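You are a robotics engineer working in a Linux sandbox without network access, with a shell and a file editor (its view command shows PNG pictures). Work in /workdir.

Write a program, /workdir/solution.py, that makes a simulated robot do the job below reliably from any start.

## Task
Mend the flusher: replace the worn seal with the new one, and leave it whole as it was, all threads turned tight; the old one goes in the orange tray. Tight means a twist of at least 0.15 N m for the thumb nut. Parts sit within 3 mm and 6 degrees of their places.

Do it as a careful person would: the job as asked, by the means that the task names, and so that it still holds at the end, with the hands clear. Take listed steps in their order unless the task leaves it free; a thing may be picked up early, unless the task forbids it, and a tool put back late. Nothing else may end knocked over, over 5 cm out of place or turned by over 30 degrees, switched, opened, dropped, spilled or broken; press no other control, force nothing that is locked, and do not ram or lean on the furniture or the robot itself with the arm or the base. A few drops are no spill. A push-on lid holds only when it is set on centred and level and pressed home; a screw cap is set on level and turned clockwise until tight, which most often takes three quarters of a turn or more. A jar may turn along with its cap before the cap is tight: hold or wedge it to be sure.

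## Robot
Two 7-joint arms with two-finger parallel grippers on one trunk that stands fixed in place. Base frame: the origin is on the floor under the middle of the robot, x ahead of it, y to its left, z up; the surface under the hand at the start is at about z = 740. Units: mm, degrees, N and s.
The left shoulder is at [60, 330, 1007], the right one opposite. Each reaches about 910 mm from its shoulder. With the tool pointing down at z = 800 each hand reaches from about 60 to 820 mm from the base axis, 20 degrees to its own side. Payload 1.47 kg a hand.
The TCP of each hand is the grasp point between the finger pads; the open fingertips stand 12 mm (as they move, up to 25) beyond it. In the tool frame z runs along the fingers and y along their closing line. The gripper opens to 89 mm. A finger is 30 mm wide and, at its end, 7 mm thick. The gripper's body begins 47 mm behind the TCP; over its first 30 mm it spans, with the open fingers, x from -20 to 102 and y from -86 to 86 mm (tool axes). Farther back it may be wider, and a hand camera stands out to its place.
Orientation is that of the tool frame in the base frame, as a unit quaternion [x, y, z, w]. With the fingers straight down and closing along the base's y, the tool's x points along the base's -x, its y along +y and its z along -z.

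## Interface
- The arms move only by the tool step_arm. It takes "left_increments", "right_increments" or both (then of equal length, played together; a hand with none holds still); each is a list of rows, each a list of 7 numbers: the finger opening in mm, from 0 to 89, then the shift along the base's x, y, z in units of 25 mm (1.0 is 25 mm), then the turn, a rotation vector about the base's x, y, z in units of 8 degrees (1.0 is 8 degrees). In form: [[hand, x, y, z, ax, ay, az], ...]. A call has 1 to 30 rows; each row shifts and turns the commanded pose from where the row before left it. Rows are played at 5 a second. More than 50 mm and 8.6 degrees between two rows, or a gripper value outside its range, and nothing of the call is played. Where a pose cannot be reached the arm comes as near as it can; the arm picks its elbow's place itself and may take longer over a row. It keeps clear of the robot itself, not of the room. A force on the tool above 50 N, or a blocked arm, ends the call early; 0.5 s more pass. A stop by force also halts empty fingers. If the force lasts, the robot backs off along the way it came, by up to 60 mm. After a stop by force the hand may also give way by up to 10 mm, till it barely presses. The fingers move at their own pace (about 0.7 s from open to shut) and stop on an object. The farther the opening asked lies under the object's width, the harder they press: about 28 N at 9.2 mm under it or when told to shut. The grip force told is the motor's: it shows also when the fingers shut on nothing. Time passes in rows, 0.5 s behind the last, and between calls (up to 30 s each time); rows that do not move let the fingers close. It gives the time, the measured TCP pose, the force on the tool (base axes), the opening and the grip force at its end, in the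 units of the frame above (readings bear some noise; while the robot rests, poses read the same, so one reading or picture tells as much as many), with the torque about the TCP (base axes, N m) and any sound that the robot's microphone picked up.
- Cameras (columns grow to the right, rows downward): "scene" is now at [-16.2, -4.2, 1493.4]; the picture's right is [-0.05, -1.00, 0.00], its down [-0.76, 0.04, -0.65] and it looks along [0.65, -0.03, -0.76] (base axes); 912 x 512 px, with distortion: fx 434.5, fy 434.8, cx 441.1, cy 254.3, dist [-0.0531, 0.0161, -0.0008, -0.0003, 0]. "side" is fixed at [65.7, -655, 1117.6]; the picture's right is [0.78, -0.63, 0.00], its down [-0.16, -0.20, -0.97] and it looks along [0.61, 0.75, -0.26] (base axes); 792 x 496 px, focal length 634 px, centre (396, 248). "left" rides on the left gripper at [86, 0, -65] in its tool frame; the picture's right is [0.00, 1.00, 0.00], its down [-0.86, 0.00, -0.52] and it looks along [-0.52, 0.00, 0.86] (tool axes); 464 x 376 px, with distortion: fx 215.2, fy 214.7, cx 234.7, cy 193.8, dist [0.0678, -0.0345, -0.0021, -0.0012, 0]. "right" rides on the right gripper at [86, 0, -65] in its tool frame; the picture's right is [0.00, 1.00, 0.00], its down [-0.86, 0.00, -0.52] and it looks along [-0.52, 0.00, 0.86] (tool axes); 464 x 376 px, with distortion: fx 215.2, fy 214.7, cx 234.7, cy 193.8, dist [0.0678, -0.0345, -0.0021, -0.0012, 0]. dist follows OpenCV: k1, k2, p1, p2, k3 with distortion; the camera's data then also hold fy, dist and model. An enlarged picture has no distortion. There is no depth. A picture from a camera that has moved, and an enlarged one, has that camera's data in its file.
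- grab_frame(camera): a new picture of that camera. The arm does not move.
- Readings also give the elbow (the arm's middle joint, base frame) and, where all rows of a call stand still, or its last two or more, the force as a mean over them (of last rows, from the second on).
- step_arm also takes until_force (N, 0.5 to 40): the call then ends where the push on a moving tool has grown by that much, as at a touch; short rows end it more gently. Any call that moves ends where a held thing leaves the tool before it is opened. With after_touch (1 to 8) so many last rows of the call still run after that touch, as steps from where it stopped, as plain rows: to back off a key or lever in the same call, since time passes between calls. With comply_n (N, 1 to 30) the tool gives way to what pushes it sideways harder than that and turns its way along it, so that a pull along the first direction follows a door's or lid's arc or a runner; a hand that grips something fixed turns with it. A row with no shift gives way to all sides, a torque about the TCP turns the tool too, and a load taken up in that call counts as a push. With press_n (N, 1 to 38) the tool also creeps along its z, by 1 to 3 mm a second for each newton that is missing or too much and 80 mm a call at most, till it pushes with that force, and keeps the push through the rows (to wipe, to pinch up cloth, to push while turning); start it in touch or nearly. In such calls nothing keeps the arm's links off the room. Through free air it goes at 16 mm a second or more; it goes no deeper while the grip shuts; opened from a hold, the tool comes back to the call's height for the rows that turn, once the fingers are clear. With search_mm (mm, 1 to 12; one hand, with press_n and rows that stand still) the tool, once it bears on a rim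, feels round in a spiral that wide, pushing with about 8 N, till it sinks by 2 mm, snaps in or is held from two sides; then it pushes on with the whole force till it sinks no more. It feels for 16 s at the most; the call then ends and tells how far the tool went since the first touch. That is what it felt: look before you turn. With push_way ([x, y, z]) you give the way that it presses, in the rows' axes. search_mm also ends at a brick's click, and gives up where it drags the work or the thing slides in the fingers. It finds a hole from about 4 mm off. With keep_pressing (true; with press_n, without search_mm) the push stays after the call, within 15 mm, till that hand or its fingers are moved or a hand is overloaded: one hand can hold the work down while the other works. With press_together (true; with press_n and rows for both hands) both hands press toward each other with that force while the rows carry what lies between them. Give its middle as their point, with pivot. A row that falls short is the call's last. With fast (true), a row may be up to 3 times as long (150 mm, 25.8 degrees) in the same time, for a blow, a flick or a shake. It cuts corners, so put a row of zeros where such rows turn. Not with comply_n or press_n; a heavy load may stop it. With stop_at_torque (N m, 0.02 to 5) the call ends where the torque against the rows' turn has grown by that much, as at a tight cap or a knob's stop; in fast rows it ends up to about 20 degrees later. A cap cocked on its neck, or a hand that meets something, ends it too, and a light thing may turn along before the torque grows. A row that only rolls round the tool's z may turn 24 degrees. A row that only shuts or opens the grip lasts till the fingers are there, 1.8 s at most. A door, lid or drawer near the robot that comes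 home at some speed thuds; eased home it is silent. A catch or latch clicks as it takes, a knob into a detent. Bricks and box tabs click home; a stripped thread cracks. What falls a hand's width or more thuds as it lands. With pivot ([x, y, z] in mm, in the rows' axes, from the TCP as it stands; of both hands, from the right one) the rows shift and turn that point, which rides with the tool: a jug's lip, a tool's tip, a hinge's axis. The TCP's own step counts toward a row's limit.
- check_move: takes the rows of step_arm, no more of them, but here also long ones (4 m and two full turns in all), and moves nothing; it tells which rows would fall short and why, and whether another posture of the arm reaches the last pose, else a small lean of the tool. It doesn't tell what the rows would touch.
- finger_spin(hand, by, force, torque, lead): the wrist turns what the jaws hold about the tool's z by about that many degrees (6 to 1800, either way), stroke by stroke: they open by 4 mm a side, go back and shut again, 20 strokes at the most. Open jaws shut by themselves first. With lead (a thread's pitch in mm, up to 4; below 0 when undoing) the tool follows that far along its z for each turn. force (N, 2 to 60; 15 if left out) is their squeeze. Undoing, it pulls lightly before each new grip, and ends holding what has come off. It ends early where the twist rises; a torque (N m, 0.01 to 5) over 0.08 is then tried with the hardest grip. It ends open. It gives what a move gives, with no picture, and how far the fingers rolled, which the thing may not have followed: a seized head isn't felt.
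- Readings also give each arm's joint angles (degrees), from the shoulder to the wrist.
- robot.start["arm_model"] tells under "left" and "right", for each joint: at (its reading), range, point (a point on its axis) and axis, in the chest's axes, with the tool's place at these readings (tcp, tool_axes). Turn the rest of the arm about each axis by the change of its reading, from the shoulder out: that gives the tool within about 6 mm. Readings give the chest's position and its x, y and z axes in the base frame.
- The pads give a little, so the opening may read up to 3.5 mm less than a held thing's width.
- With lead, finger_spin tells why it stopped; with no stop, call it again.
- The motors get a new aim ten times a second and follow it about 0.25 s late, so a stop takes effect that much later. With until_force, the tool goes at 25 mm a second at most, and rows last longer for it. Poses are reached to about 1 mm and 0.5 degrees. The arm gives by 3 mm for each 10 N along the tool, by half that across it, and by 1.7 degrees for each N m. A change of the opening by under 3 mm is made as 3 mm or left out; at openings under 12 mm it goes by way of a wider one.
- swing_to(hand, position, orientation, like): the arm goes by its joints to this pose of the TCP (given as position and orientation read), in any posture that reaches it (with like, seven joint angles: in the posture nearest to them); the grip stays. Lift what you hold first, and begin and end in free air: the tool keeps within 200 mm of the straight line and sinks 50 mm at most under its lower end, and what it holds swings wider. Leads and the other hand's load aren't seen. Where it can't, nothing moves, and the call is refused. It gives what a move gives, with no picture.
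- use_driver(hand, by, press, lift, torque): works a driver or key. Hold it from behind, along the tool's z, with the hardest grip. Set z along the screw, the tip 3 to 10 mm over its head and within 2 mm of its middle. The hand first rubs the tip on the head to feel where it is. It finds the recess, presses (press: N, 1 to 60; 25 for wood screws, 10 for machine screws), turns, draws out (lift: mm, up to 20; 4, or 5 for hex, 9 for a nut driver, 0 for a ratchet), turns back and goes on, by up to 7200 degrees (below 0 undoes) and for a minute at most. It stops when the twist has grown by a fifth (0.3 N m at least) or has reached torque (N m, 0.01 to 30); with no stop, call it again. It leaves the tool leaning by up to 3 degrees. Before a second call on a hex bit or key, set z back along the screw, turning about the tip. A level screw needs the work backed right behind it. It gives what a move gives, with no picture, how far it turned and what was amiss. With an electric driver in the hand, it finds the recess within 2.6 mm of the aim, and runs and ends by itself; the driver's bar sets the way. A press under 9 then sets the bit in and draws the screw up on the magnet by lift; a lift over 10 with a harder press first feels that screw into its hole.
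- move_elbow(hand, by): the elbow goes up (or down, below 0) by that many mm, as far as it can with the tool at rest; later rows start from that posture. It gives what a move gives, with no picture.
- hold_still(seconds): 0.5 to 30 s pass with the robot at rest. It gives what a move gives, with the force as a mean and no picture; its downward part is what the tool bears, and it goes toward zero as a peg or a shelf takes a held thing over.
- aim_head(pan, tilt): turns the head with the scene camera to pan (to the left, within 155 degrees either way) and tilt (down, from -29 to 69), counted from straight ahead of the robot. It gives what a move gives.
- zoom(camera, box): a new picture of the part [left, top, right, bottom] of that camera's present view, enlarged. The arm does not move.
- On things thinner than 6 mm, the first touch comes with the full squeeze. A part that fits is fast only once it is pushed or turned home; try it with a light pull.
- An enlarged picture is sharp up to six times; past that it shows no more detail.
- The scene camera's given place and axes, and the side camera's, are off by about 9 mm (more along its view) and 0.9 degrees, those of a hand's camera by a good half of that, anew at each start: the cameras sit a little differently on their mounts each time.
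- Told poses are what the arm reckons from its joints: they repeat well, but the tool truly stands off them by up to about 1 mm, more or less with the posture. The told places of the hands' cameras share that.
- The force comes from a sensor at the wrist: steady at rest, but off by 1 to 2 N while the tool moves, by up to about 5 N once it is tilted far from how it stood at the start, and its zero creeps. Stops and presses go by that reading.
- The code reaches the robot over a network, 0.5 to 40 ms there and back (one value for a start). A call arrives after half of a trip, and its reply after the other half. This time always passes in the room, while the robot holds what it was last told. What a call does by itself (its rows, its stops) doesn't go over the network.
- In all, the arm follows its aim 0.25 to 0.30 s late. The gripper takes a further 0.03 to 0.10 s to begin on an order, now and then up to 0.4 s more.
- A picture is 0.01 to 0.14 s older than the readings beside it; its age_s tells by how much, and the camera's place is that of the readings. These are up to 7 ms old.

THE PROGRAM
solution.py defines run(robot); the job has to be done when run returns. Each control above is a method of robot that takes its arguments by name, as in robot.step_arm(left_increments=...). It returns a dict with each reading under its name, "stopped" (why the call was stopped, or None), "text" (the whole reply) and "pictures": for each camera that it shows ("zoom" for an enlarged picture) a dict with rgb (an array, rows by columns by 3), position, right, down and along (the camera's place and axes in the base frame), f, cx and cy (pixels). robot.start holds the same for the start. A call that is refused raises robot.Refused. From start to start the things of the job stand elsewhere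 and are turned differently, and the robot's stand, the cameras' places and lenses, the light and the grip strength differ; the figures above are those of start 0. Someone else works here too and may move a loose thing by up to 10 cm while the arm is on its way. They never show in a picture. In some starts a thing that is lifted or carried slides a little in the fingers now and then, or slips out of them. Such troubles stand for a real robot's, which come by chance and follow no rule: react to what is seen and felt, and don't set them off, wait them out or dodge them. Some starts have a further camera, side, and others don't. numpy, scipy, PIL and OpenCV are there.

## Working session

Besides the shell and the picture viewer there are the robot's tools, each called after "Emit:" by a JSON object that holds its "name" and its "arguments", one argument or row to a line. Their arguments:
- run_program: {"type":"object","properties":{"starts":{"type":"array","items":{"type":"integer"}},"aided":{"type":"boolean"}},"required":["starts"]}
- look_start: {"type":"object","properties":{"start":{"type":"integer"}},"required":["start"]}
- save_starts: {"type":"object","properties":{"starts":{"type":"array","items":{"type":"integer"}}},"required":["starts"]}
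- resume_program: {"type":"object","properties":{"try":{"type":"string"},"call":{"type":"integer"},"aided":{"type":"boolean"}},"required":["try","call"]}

Start 0 reads:
time_s: 0.0
left_position: [478.8, 348.7, 1060.4]
left_orientation: [0.0, 1.0, 0.0, 0.0]
left_ft_force: [0.0, 0.0, 0.0]
left_wrist_torque: [0.0, 0.0, 0.0]
left_gripper_width: 88.8
left_gripper_force: 0.1
left_joint angles: [-60.0, -19.3, 49.0, 113.6, 14.7, 79.6, 164.6]
left_elbow: [62.0, 255.1, 1295.0]
right_position: [378.0, -102.9, 1148.4]
right_orientation: [0.001, 1.0, 0.001, 0.0]
right_ft_force: [0.0, 0.0, 0.0]
right_wrist_torque: [0.0, 0.0, 0.0]
right_gripper_width: 88.8
right_gripper_force: 0.0
right_joint angles: [47.7, -15.1, -9.9, 102.5, -2.6, 92.3, -141.9]
right_elbow: [48.9, -355.9, 1303.2]
chest position: [0.1, -0.1, 1006.9]
chest axes: [[1.0, 0.0, 0.0], [0.0, 1.0, 0.0], [0.0, 0.0, 1.0]]
head pan, tilt: [-2.8, 49.3]
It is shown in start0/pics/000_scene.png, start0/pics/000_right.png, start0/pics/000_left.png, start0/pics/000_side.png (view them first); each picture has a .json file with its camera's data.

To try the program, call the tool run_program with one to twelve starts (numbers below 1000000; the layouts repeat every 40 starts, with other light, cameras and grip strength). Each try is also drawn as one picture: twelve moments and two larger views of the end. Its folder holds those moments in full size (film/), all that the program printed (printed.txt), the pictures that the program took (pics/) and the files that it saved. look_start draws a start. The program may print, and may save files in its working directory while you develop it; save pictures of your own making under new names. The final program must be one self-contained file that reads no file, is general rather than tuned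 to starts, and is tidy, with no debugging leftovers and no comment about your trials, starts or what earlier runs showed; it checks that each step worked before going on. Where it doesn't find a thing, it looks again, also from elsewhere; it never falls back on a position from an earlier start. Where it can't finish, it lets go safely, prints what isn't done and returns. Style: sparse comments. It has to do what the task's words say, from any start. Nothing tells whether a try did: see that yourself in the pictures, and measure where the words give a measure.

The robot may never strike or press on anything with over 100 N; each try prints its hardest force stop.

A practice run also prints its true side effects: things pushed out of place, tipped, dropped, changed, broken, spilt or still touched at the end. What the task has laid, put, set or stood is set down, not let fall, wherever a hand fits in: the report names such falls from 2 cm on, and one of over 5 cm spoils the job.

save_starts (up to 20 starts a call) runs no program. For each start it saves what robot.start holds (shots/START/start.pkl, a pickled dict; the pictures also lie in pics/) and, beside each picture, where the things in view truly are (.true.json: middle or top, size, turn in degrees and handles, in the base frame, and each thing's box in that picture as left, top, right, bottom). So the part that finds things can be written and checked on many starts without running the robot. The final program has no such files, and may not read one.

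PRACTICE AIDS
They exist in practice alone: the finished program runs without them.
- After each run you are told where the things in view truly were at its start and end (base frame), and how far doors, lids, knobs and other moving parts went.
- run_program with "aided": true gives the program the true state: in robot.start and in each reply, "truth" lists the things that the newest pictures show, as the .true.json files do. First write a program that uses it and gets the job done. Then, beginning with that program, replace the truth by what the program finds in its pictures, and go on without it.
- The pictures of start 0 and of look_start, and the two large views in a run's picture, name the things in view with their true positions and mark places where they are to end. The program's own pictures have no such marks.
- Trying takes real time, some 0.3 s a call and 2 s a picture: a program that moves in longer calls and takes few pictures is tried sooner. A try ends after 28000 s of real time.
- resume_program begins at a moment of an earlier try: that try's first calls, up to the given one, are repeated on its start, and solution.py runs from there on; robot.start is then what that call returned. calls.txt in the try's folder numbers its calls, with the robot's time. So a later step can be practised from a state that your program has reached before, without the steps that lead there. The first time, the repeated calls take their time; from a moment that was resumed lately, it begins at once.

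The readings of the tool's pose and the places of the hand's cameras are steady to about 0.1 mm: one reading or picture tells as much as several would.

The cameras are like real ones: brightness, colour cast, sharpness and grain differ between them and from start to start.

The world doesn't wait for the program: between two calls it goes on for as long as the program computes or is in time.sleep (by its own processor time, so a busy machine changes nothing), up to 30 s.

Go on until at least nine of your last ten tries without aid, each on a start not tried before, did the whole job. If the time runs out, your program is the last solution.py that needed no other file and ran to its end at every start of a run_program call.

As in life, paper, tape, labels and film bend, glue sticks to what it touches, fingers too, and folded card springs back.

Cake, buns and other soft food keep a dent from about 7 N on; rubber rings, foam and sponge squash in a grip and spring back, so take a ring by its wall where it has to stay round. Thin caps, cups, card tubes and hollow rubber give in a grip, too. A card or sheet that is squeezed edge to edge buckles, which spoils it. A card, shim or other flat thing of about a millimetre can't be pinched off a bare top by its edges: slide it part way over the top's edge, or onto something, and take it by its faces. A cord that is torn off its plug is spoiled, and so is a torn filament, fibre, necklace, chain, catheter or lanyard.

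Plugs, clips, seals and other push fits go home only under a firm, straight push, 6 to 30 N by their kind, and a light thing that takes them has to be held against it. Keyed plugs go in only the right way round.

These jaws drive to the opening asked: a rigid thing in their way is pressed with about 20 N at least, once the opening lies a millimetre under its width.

```bash
cd /workdir; ls -laR . | head -50; cat start0/pics/*.json; nproc; free -g; python3 -c "import cv2, scipy, numpy; print(cv2.__version__, scipy.__version__, numpy.__version__)"
```

```text
.:
total 16
drwxr-xr-x  4 agent agent 4096 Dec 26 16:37 .
drwxr-xr-x 22 root  root  4096 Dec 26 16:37 ..
drwxr-xr-x  2 agent agent 4096 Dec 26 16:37 pics
drwxr-xr-x  3 agent agent 4096 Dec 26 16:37 start0

./pics:
total 8
drwxr-xr-x 2 agent agent 4096 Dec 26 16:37 .
drwxr-xr-x 4 agent agent 4096 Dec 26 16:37 ..

./start0:
total 12
drwxr-xr-x 3 agent agent 4096 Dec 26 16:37 .
drwxr-xr-x 4 agent agent 4096 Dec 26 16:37 ..
drwxr-xr-x 2 agent agent 4096 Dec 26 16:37 pics

./start0/pics:
total 1636
drwxr-xr-x 2 agent agent   4096 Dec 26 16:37 .
drwxr-xr-x 3 agent agent   4096 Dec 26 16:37 ..
-rw-r--r-- 1 agent agent    274 Jan  1  1970 000_left.json
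-rw-r--r-- 1 agent agent 220262 Jan  1  1970 000_left.png
-rw-r--r-- 1 agent agent    274 Jan  1  1970 000_right.json
-rw-r--r-- 1 agent agent 213932 Jan  1  1970 000_right.png
-rw-r--r-- 1 agent agent    276 Jan  1  1970 000_scene.json
-rw-r--r-- 1 agent agent 693198 Jan  1  1970 000_scene.png
-rw-r--r-- 1 agent agent    196 Jan  1  1970 000_side.json
-rw-r--r-- 1 agent agent 512028 Jan  1  1970 000_side.png
{"position": [391.6, 348.9, 1124.6], "right": [-0.0001, 1.0, 0.0008], "down": [0.8558, -0.0004, 0.5174], "along": [0.5174, 0.0008, -0.8558], "f": 215.2, "cx": 234.7, "cy": 193.8, "fy": 214.7, "dist": [0.0678, -0.0345, -0.0021, -0.0012, 0], "model": "radial", "age_s": 0.028}{"position": [292.0, -102.7, 1212.8], "right": [0.0005, 1.0, 0.0016], "down": [0.8555, -0.0012, 0.5178], "along": [0.5178, 0.0011, -0.8555], "f": 215.2, "cx": 234.7, "cy": 193.8, "fy": 214.7, "dist": [0.0678, -0.0345, -0.0021, -0.0012, 0], "model": "radial", "age_s": 0.038}{"position": [-16.2, -4.2, 1493.4], "right": [-0.0492, -0.9988, 0.0], "down": [-0.7576, 0.0373, -0.6517], "along": [0.6509, -0.0321, -0.7585], "f": 434.5, "cx": 441.1, "cy": 254.3, "fy": 434.8, "dist": [-0.0531, 0.0161, -0.0008, -0.0003, 0], "model": "radial", "age_s": 0.016}{"position": [65.7, -655.0, 1117.6], "right": [0.7768, -0.6297, 0.0], "down": [-0.1621, -0.1999, -0.9663], "along": [0.6085, 0.7507, -0.2574], "f": 634.4, "cx": 396.0, "cy": 248.0, "age_s": 0.043}2
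               total        used        free      shared  buff/cache   available
Mem:               3           0           3           0           0           3
Swap:              0           0           0
4.12.0 1.16.1 2.3.5
```

View /workdir/start0/pics/000_scene.png

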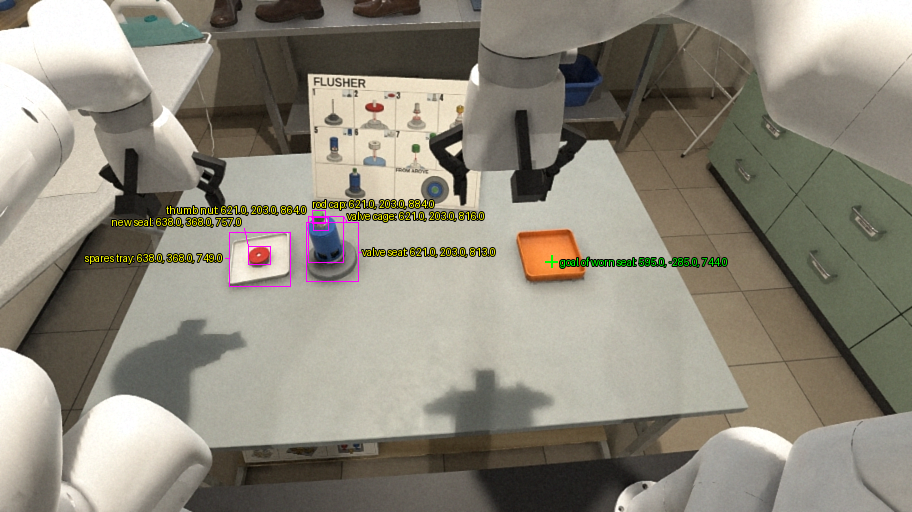

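View /workdir/start0/pics/000_right.png

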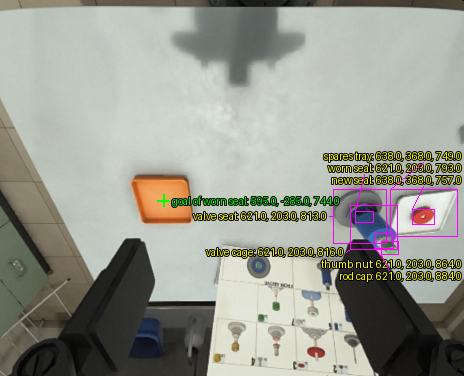

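View /workdir/start0/pics/000_left.png

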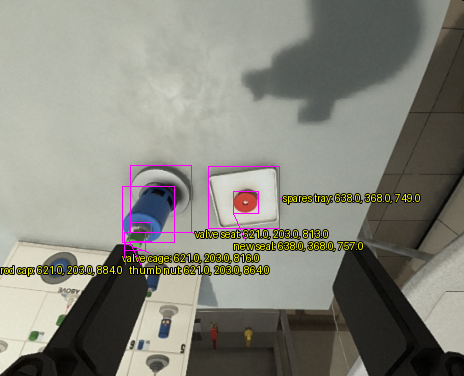

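View /workdir/start0/pics/000_side.png

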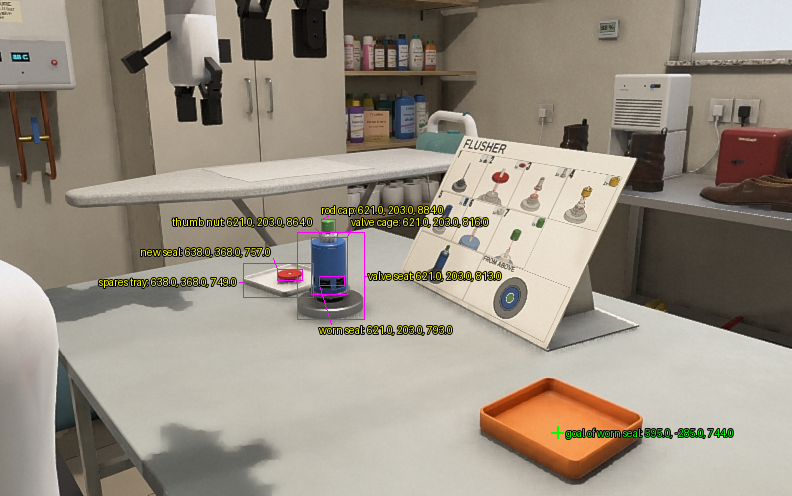

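Emit:
{"name": "save_starts", "arguments": {
  "starts": [0,1,2,3,4,5,6,7,8,9,10,11,12,13,14,15,16,17,18,19]
}}

```text
shots/0: start.pkl, pics/000_scene.true.json, pics/000_right.true.json, pics/000_left.true.json, pics/000_side.true.json
shots/1: start.pkl, pics/000_scene.true.json, pics/000_right.true.json, pics/000_left.true.json, pics/000_side.true.json
shots/2: start.pkl, pics/000_scene.true.json, pics/000_right.true.json, pics/000_left.true.json, pics/000_side.true.json
shots/3: start.pkl, pics/000_scene.true.json, pics/000_right.true.json, pics/000_left.true.json, pics/000_side.true.json
shots/4: start.pkl, pics/000_scene.true.json, pics/000_right.true.json, pics/000_left.true.json, pics/000_side.true.json
shots/5: start.pkl, pics/000_scene.true.json, pics/000_right.true.json, pics/000_left.true.json, pics/000_side.true.json
shots/6: start.pkl, pics/000_scene.true.json, pics/000_right.true.json, pics/000_left.true.json, pics/000_side.true.json
shots/7: start.pkl, pics/000_scene.true.json, pics/000_right.true.json, pics/000_left.true.json, pics/000_side.true.json
shots/8: start.pkl, pics/000_scene.true.json, pics/000_right.true.json, pics/000_left.true.json, pics/000_side.true.json
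shots/9: start.pkl, pics/000_scene.true.json, pics/000_right.true.json, pics/000_left.true.json, pics/000_side.true.json
shots/10: start.pkl, pics/000_scene.true.json, pics/000_right.true.json, pics/000_left.true.json, pics/000_side.true.json
shots/11: start.pkl, pics/000_scene.true.json, pics/000_right.true.json, pics/000_left.true.json, pics/000_side.true.json
shots/12: start.pkl, pics/000_scene.true.json, pics/000_right.true.json, pics/000_left.true.json, pics/000_side.true.json
shots/13: start.pkl, pics/000_scene.true.json, pics/000_right.true.json, pics/000_left.true.json, pics/000_side.true.json
shots/14: start.pkl, pics/000_scene.true.json, pics/000_right.true.json, pics/000_left.true.json, pics/000_side.true.json
shots/15: start.pkl, pics/000_scene.true.json, pics/000_right.true.json, pics/000_left.true.json, pics/000_side.true.json
shots/16: start.pkl, pics/000_scene.true.json, pics/000_right.true.json, pics/000_left.true.json, pics/000_side.true.json
shots/17: start.pkl, pics/000_scene.true.json, pics/000_right.true.json, pics/000_left.true.json, pics/000_side.true.json
shots/18: start.pkl, pics/000_scene.true.json, pics/000_right.true.json, pics/000_left.true.json, pics/000_side.true.json
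shots/19: start.pkl, pics/000_scene.true.json, pics/000_right.true.json, pics/000_left.true.json, pics/000_side.true.json
```

```bash
cd /workdir; ls -R shots | head -40; cat shots/0/pics/*scene.true.json; python3 -c "
import pickle
d=pickle.load(open('shots/0/start.pkl','rb'))
for k,v in d.items():
    if k=='pictures':
        for c,p in v.items(): print(c,{a:(b if a!='rgb' else b.shape) for a,b in p.items()})
    else: print(k,repr(v))
"
```

```text
shots:
0
1
10
11
12
13
14
15
16
17
18
19
2
3
4
5
6
7
8
9

shots/0:
pics
start.pkl

shots/0/pics:
000_left.json
000_left.png
000_left.true.json
000_right.json
000_right.png
000_right.true.json
000_scene.json
000_scene.png
000_scene.true.json
000_side.json
000_side.png
000_side.true.json

{"time_s": 0.0, "things": [{"name": "valve seat", "centre": [621.0, 203.0, 813.0], "size": [112.0, 112.0, 146.0], "yaw": -110.0, "tilt": 0, "foot_top_z": [740.0, 886.0], "box": [306, 222, 358, 281]}, {"name": "new seal", "centre": [638.0, 368.0, 757.0], "size": [48.0, 46.0, 6.0], "yaw": -81.0, "tilt": 0, "foot_top_z": [754.0, 760.0], "box": [248, 246, 270, 264]}, {"name": "valve cage", "centre": [621.0, 203.0, 816.0], "size": [58.0, 58.0, 83.0], "yaw": -110.0, "tilt": 0, "foot_top_z": [775.0, 858.0], "box": [308, 216, 343, 262]}, {"name": "thumb nut", "centre": [621.0, 203.0, 864.0], "size": [30.0, 29.0, 12.0], "yaw": -110.0, "tilt": 0, "foot_top_z": [858.0, 870.0], "box": [313, 217, 328, 230]}, {"name": "rod cap", "centre": [621.0, 203.0, 884.0], "size": [22.0, 22.0, 17.0], "yaw": -110.0, "tilt": 0, "foot_top_z": [876.0, 893.0], "box": [312, 210, 325, 223]}, {"name": "worn seal", "centre": [621.0, 203.0, 793.0], "size": [48.0, 46.0, 6.0], "yaw": -110.0, "tilt": 0, "foot_top_z": [790.0, 796.0]}, {"name": "orange tray", "top": [595.0, -285.0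, 744.0], "size": [116.0, 116.0], "yaw": -90.0}, {"name": "spares tray", "centre": [638.0, 368.0, 749.0], "size": [130.0, 130.0, 18.0], "yaw": -81.0, "tilt": 0, "foot_top_z": [740.0, 758.0], "box": [229, 232, 290, 286]}]}stopped None
text 'time_s: 0.0\nleft_position: [478.8, 348.7, 1060.4]\nleft_orientation: [0.0, 1.0, 0.0, 0.0]\nleft_ft_force: [0.0, 0.0, 0.0]\nleft_wrist_torque: [0.0, 0.0, 0.0]\nleft_gripper_width: 88.8\nleft_gripper_force: 0.1\nleft_joint angles: [-60.0, -19.3, 49.0, 113.6, 14.7, 79.6, 164.6]\nleft_elbow: [62.0, 255.1, 1295.0]\nright_position: [378.0, -102.9, 1148.4]\nright_orientation: [0.001, 1.0, 0.001, 0.0]\nright_ft_force: [0.0, 0.0, 0.0]\nright_wrist_torque: [0.0, 0.0, 0.0]\nright_gripper_width: 88.8\nright_gripper_force: 0.0\nright_joint angles: [47.7, -15.1, -9.9, 102.5, -2.6, 92.3, -141.9]\nright_elbow: [48.9, -355.9, 1303.2]\nchest position: [0.1, -0.1, 1006.9]\nchest axes: [[1.0, 0.0, 0.0], [0.0, 1.0, 0.0], [0.0, 0.0, 1.0]]\nhead pan, tilt: [-2.8, 49.3]'
time_s 0.0
left_position [478.8, 348.7, 1060.4]
left_orientation [0.0, 1.0, 0.0, 0.0]
left_ft_force [0.0, 0.0, 0.0]
left_wrist_torque [0.0, 0.0, 0.0]
left_gripper_width 88.8
left_gripper_force 0.1
left_joint angles [-60.0, -19.3, 49.0, 113.6, 14.7, 79.6, 164.6]
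left_elbow [62.0, 255.1, 1295.0]
right_position [378.0, -102.9, 1148.4]
right_orientation [0.001, 1.0, 0.001, 0.0]
right_ft_force [0.0, 0.0, 0.0]
right_wrist_torque [0.0, 0.0, 0.0]
right_gripper_width 88.8
right_gripper_force 0.0
right_joint angles [47.7, -15.1, -9.9, 102.5, -2.6, 92.3, -141.9]
right_elbow [48.9, -355.9, 1303.2]
chest position [0.1, -0.1, 1006.9]
chest axes [[1.0, 0.0, 0.0], [0.0, 1.0, 0.0], [0.0, 0.0, 1.0]]
head pan, tilt [-2.8, 49.3]
scene {'position': array([ -16.2,   -4.2, 1493.4]), 'right': array([-0.0492, -0.9988,  0.    ]), 'down': array([-0.7576,  0.0373, -0.6517]), 'along': array([ 0.6509, -0.0321, -0.7585]), 'f': 434.5, 'cx': 441.1, 'cy': 254.3, 'fy': 434.8, 'dist': array([-0.0531,  0.0161, -0.0008, -0.0003,  0.    ]), 'model': 'radial', 'age_s': 0.016, 'rgb': (512, 912, 3)}
right {'position': array([ 292. , -102.7, 1212.8]), 'right': array([5.0e-04, 1.0e+00, 1.6e-03]), 'down': array([ 0.8555, -0.0012,  0.5178]), 'along': array([ 0.5178,  0.0011, -0.8555]), 'f': 215.2, 'cx': 234.7, 'cy': 193.8, 'fy': 214.7, 'dist': array([ 0.0678, -0.0345, -0.0021, -0.0012,  0.    ]), 'model': 'radial', 'age_s': 0.038, 'rgb': (376, 464, 3)}
left {'position': array([ 391.6,  348.9, 1124.6]), 'right': array([-1.e-04,  1.e+00,  8.e-04]), 'down': array([ 8.558e-01, -4.000e-04,  5.174e-01]), 'along': array([ 5.174e-01,  8.000e-04, -8.558e-01]), 'f': 215.2, 'cx': 234.7, 'cy': 193.8, 'fy': 214.7, 'dist': array([ 0.0678, -0.0345, -0.0021, -0.0012,  0.    ]), 'model': 'radial', 'age_s': 0.028, 'rgb': (376, 464, 3)}
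side {'position': array([  65.7, -655. , 1117.6]), 'right': array([ 0.7768, -0.6297,  0.    ]), 'down': array([-0.1621, -0.1999, -0.9663]), 'along': array([ 0.6085,  0.7507, -0.2574]), 'f': 634.4, 'cx': 396.0, 'cy': 248.0, 'age_s': 0.043, 'rgb': (496, 792, 3)}
arm_model {'left': {'at': [-60.04, -19.28, 49.01, 113.63, 14.66, 79.62, 164.6], 'range': [[-175.0, 175.0], [-116.0, 118.0], [-175.0, 175.0], [-3.0, 181.0], [-175.0, 175.0], [-95.0, 178.0], [-175.0, 175.0]], 'point': [[60.0, 330.0, 0.0], [60.0, 330.0, 0.0], [11.7, 246.2, 276.6], [62.3, 254.6, 287.9], [405.3, 328.5, 300.1], [405.3, 328.5, 300.1], [478.6, 348.7, 203.1]], 'axis': [[0.0, 0.0, -1.0], [-0.8664, 0.4993, 0.0], [0.1649, 0.2861, -0.9439], [-0.2125, 0.9448, 0.2492], [-0.9485, -0.2608, 0.1799], [-0.2651, 0.9642, 0.0002], [-0.0003, -0.0003, 1.0]], 'slides': [False, False, False, False, False, False, False], 'tcp': [478.7, 348.7, 53.3], 'tool_axes': [[-1.0, 0.0004, -0.0003], [0.0004, 1.0, 0.0003], [0.0003, 0.0003, -1.0]]}, 'right': {'at': [47.7, -15.15, -9.92, 102.52, -2.56, 92.34, -141.93], 'range': [[-175.0, 175.0], [-116.0, 118.0], [-175.0, 175.0], [-3.0, 181.0], [-175.0, 175.0], [-95.0, 178.0], [-175.0, 175.0]], 'point': [[60.0, -330.0, 0.0], [60.0, -330.0, 0.0], [8.5, -386.6, 282.8], [48.8, -355.8, 296.3], [318.0, -149.8, 388.1], [318.0, -149.8, 388.1], [377.9, -102.9, 291.2]], 'axis': [[0.0, 0.0, 1.0], [-0.7396, 0.673, 0.0], [-0.1759, -0.1933, 0.9652], [-0.6166, 0.786, 0.045], [0.7872, 0.6152, 0.042], [-0.6158, 0.7879, 0.0004], [0.0008, 0.0011, -1.0]], 'slides': [False, False, False, False, False, False, False], 'tcp': [378.0, -102.8, 141.4], 'tool_axes': [[-1.0, 0.001, -0.0008], [0.001, 1.0, 0.0011], [0.0008, 0.0011, -1.0]]}}
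```

Emit:
{"name": "save_starts", "arguments": {
  "starts": [20,21,22,23,24,25,26,27,28,29,30,31,32,33,34,35,36,37,38,39]
}}

```text
shots/20: start.pkl, pics/000_scene.true.json, pics/000_right.true.json, pics/000_left.true.json, pics/000_side.true.json
shots/21: start.pkl, pics/000_scene.true.json, pics/000_right.true.json, pics/000_left.true.json, pics/000_side.true.json
shots/22: start.pkl, pics/000_scene.true.json, pics/000_right.true.json, pics/000_left.true.json, pics/000_side.true.json
shots/23: start.pkl, pics/000_scene.true.json, pics/000_right.true.json, pics/000_left.true.json, pics/000_side.true.json
shots/24: start.pkl, pics/000_scene.true.json, pics/000_right.true.json, pics/000_left.true.json, pics/000_side.true.json
shots/25: start.pkl, pics/000_scene.true.json, pics/000_right.true.json, pics/000_left.true.json, pics/000_side.true.json
shots/26: start.pkl, pics/000_scene.true.json, pics/000_right.true.json, pics/000_left.true.json, pics/000_side.true.json
shots/27: start.pkl, pics/000_scene.true.json, pics/000_right.true.json, pics/000_left.true.json, pics/000_side.true.json
shots/28: start.pkl, pics/000_scene.true.json, pics/000_right.true.json, pics/000_left.true.json, pics/000_side.true.json
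shots/29: start.pkl, pics/000_scene.true.json, pics/000_right.true.json, pics/000_left.true.json, pics/000_side.true.json
shots/30: start.pkl, pics/000_scene.true.json, pics/000_right.true.json, pics/000_left.true.json, pics/000_side.true.json
shots/31: start.pkl, pics/000_scene.true.json, pics/000_right.true.json, pics/000_left.true.json, pics/000_side.true.json
shots/32: start.pkl, pics/000_scene.true.json, pics/000_right.true.json, pics/000_left.true.json, pics/000_side.true.json
shots/33: start.pkl, pics/000_scene.true.json, pics/000_right.true.json, pics/000_left.true.json, pics/000_side.true.json
shots/34: start.pkl, pics/000_scene.true.json, pics/000_right.true.json, pics/000_left.true.json, pics/000_side.true.json
shots/35: start.pkl, pics/000_scene.true.json, pics/000_right.true.json, pics/000_left.true.json, pics/000_side.true.json
shots/36: start.pkl, pics/000_scene.true.json, pics/000_right.true.json, pics/000_left.true.json, pics/000_side.true.json
shots/37: start.pkl, pics/000_scene.true.json, pics/000_right.true.json, pics/000_left.true.json, pics/000_side.true.json
shots/38: start.pkl, pics/000_scene.true.json, pics/000_right.true.json, pics/000_left.true.json, pics/000_side.true.json
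shots/39: start.pkl, pics/000_scene.true.json, pics/000_right.true.json, pics/000_left.true.json, pics/000_side.true.json
```

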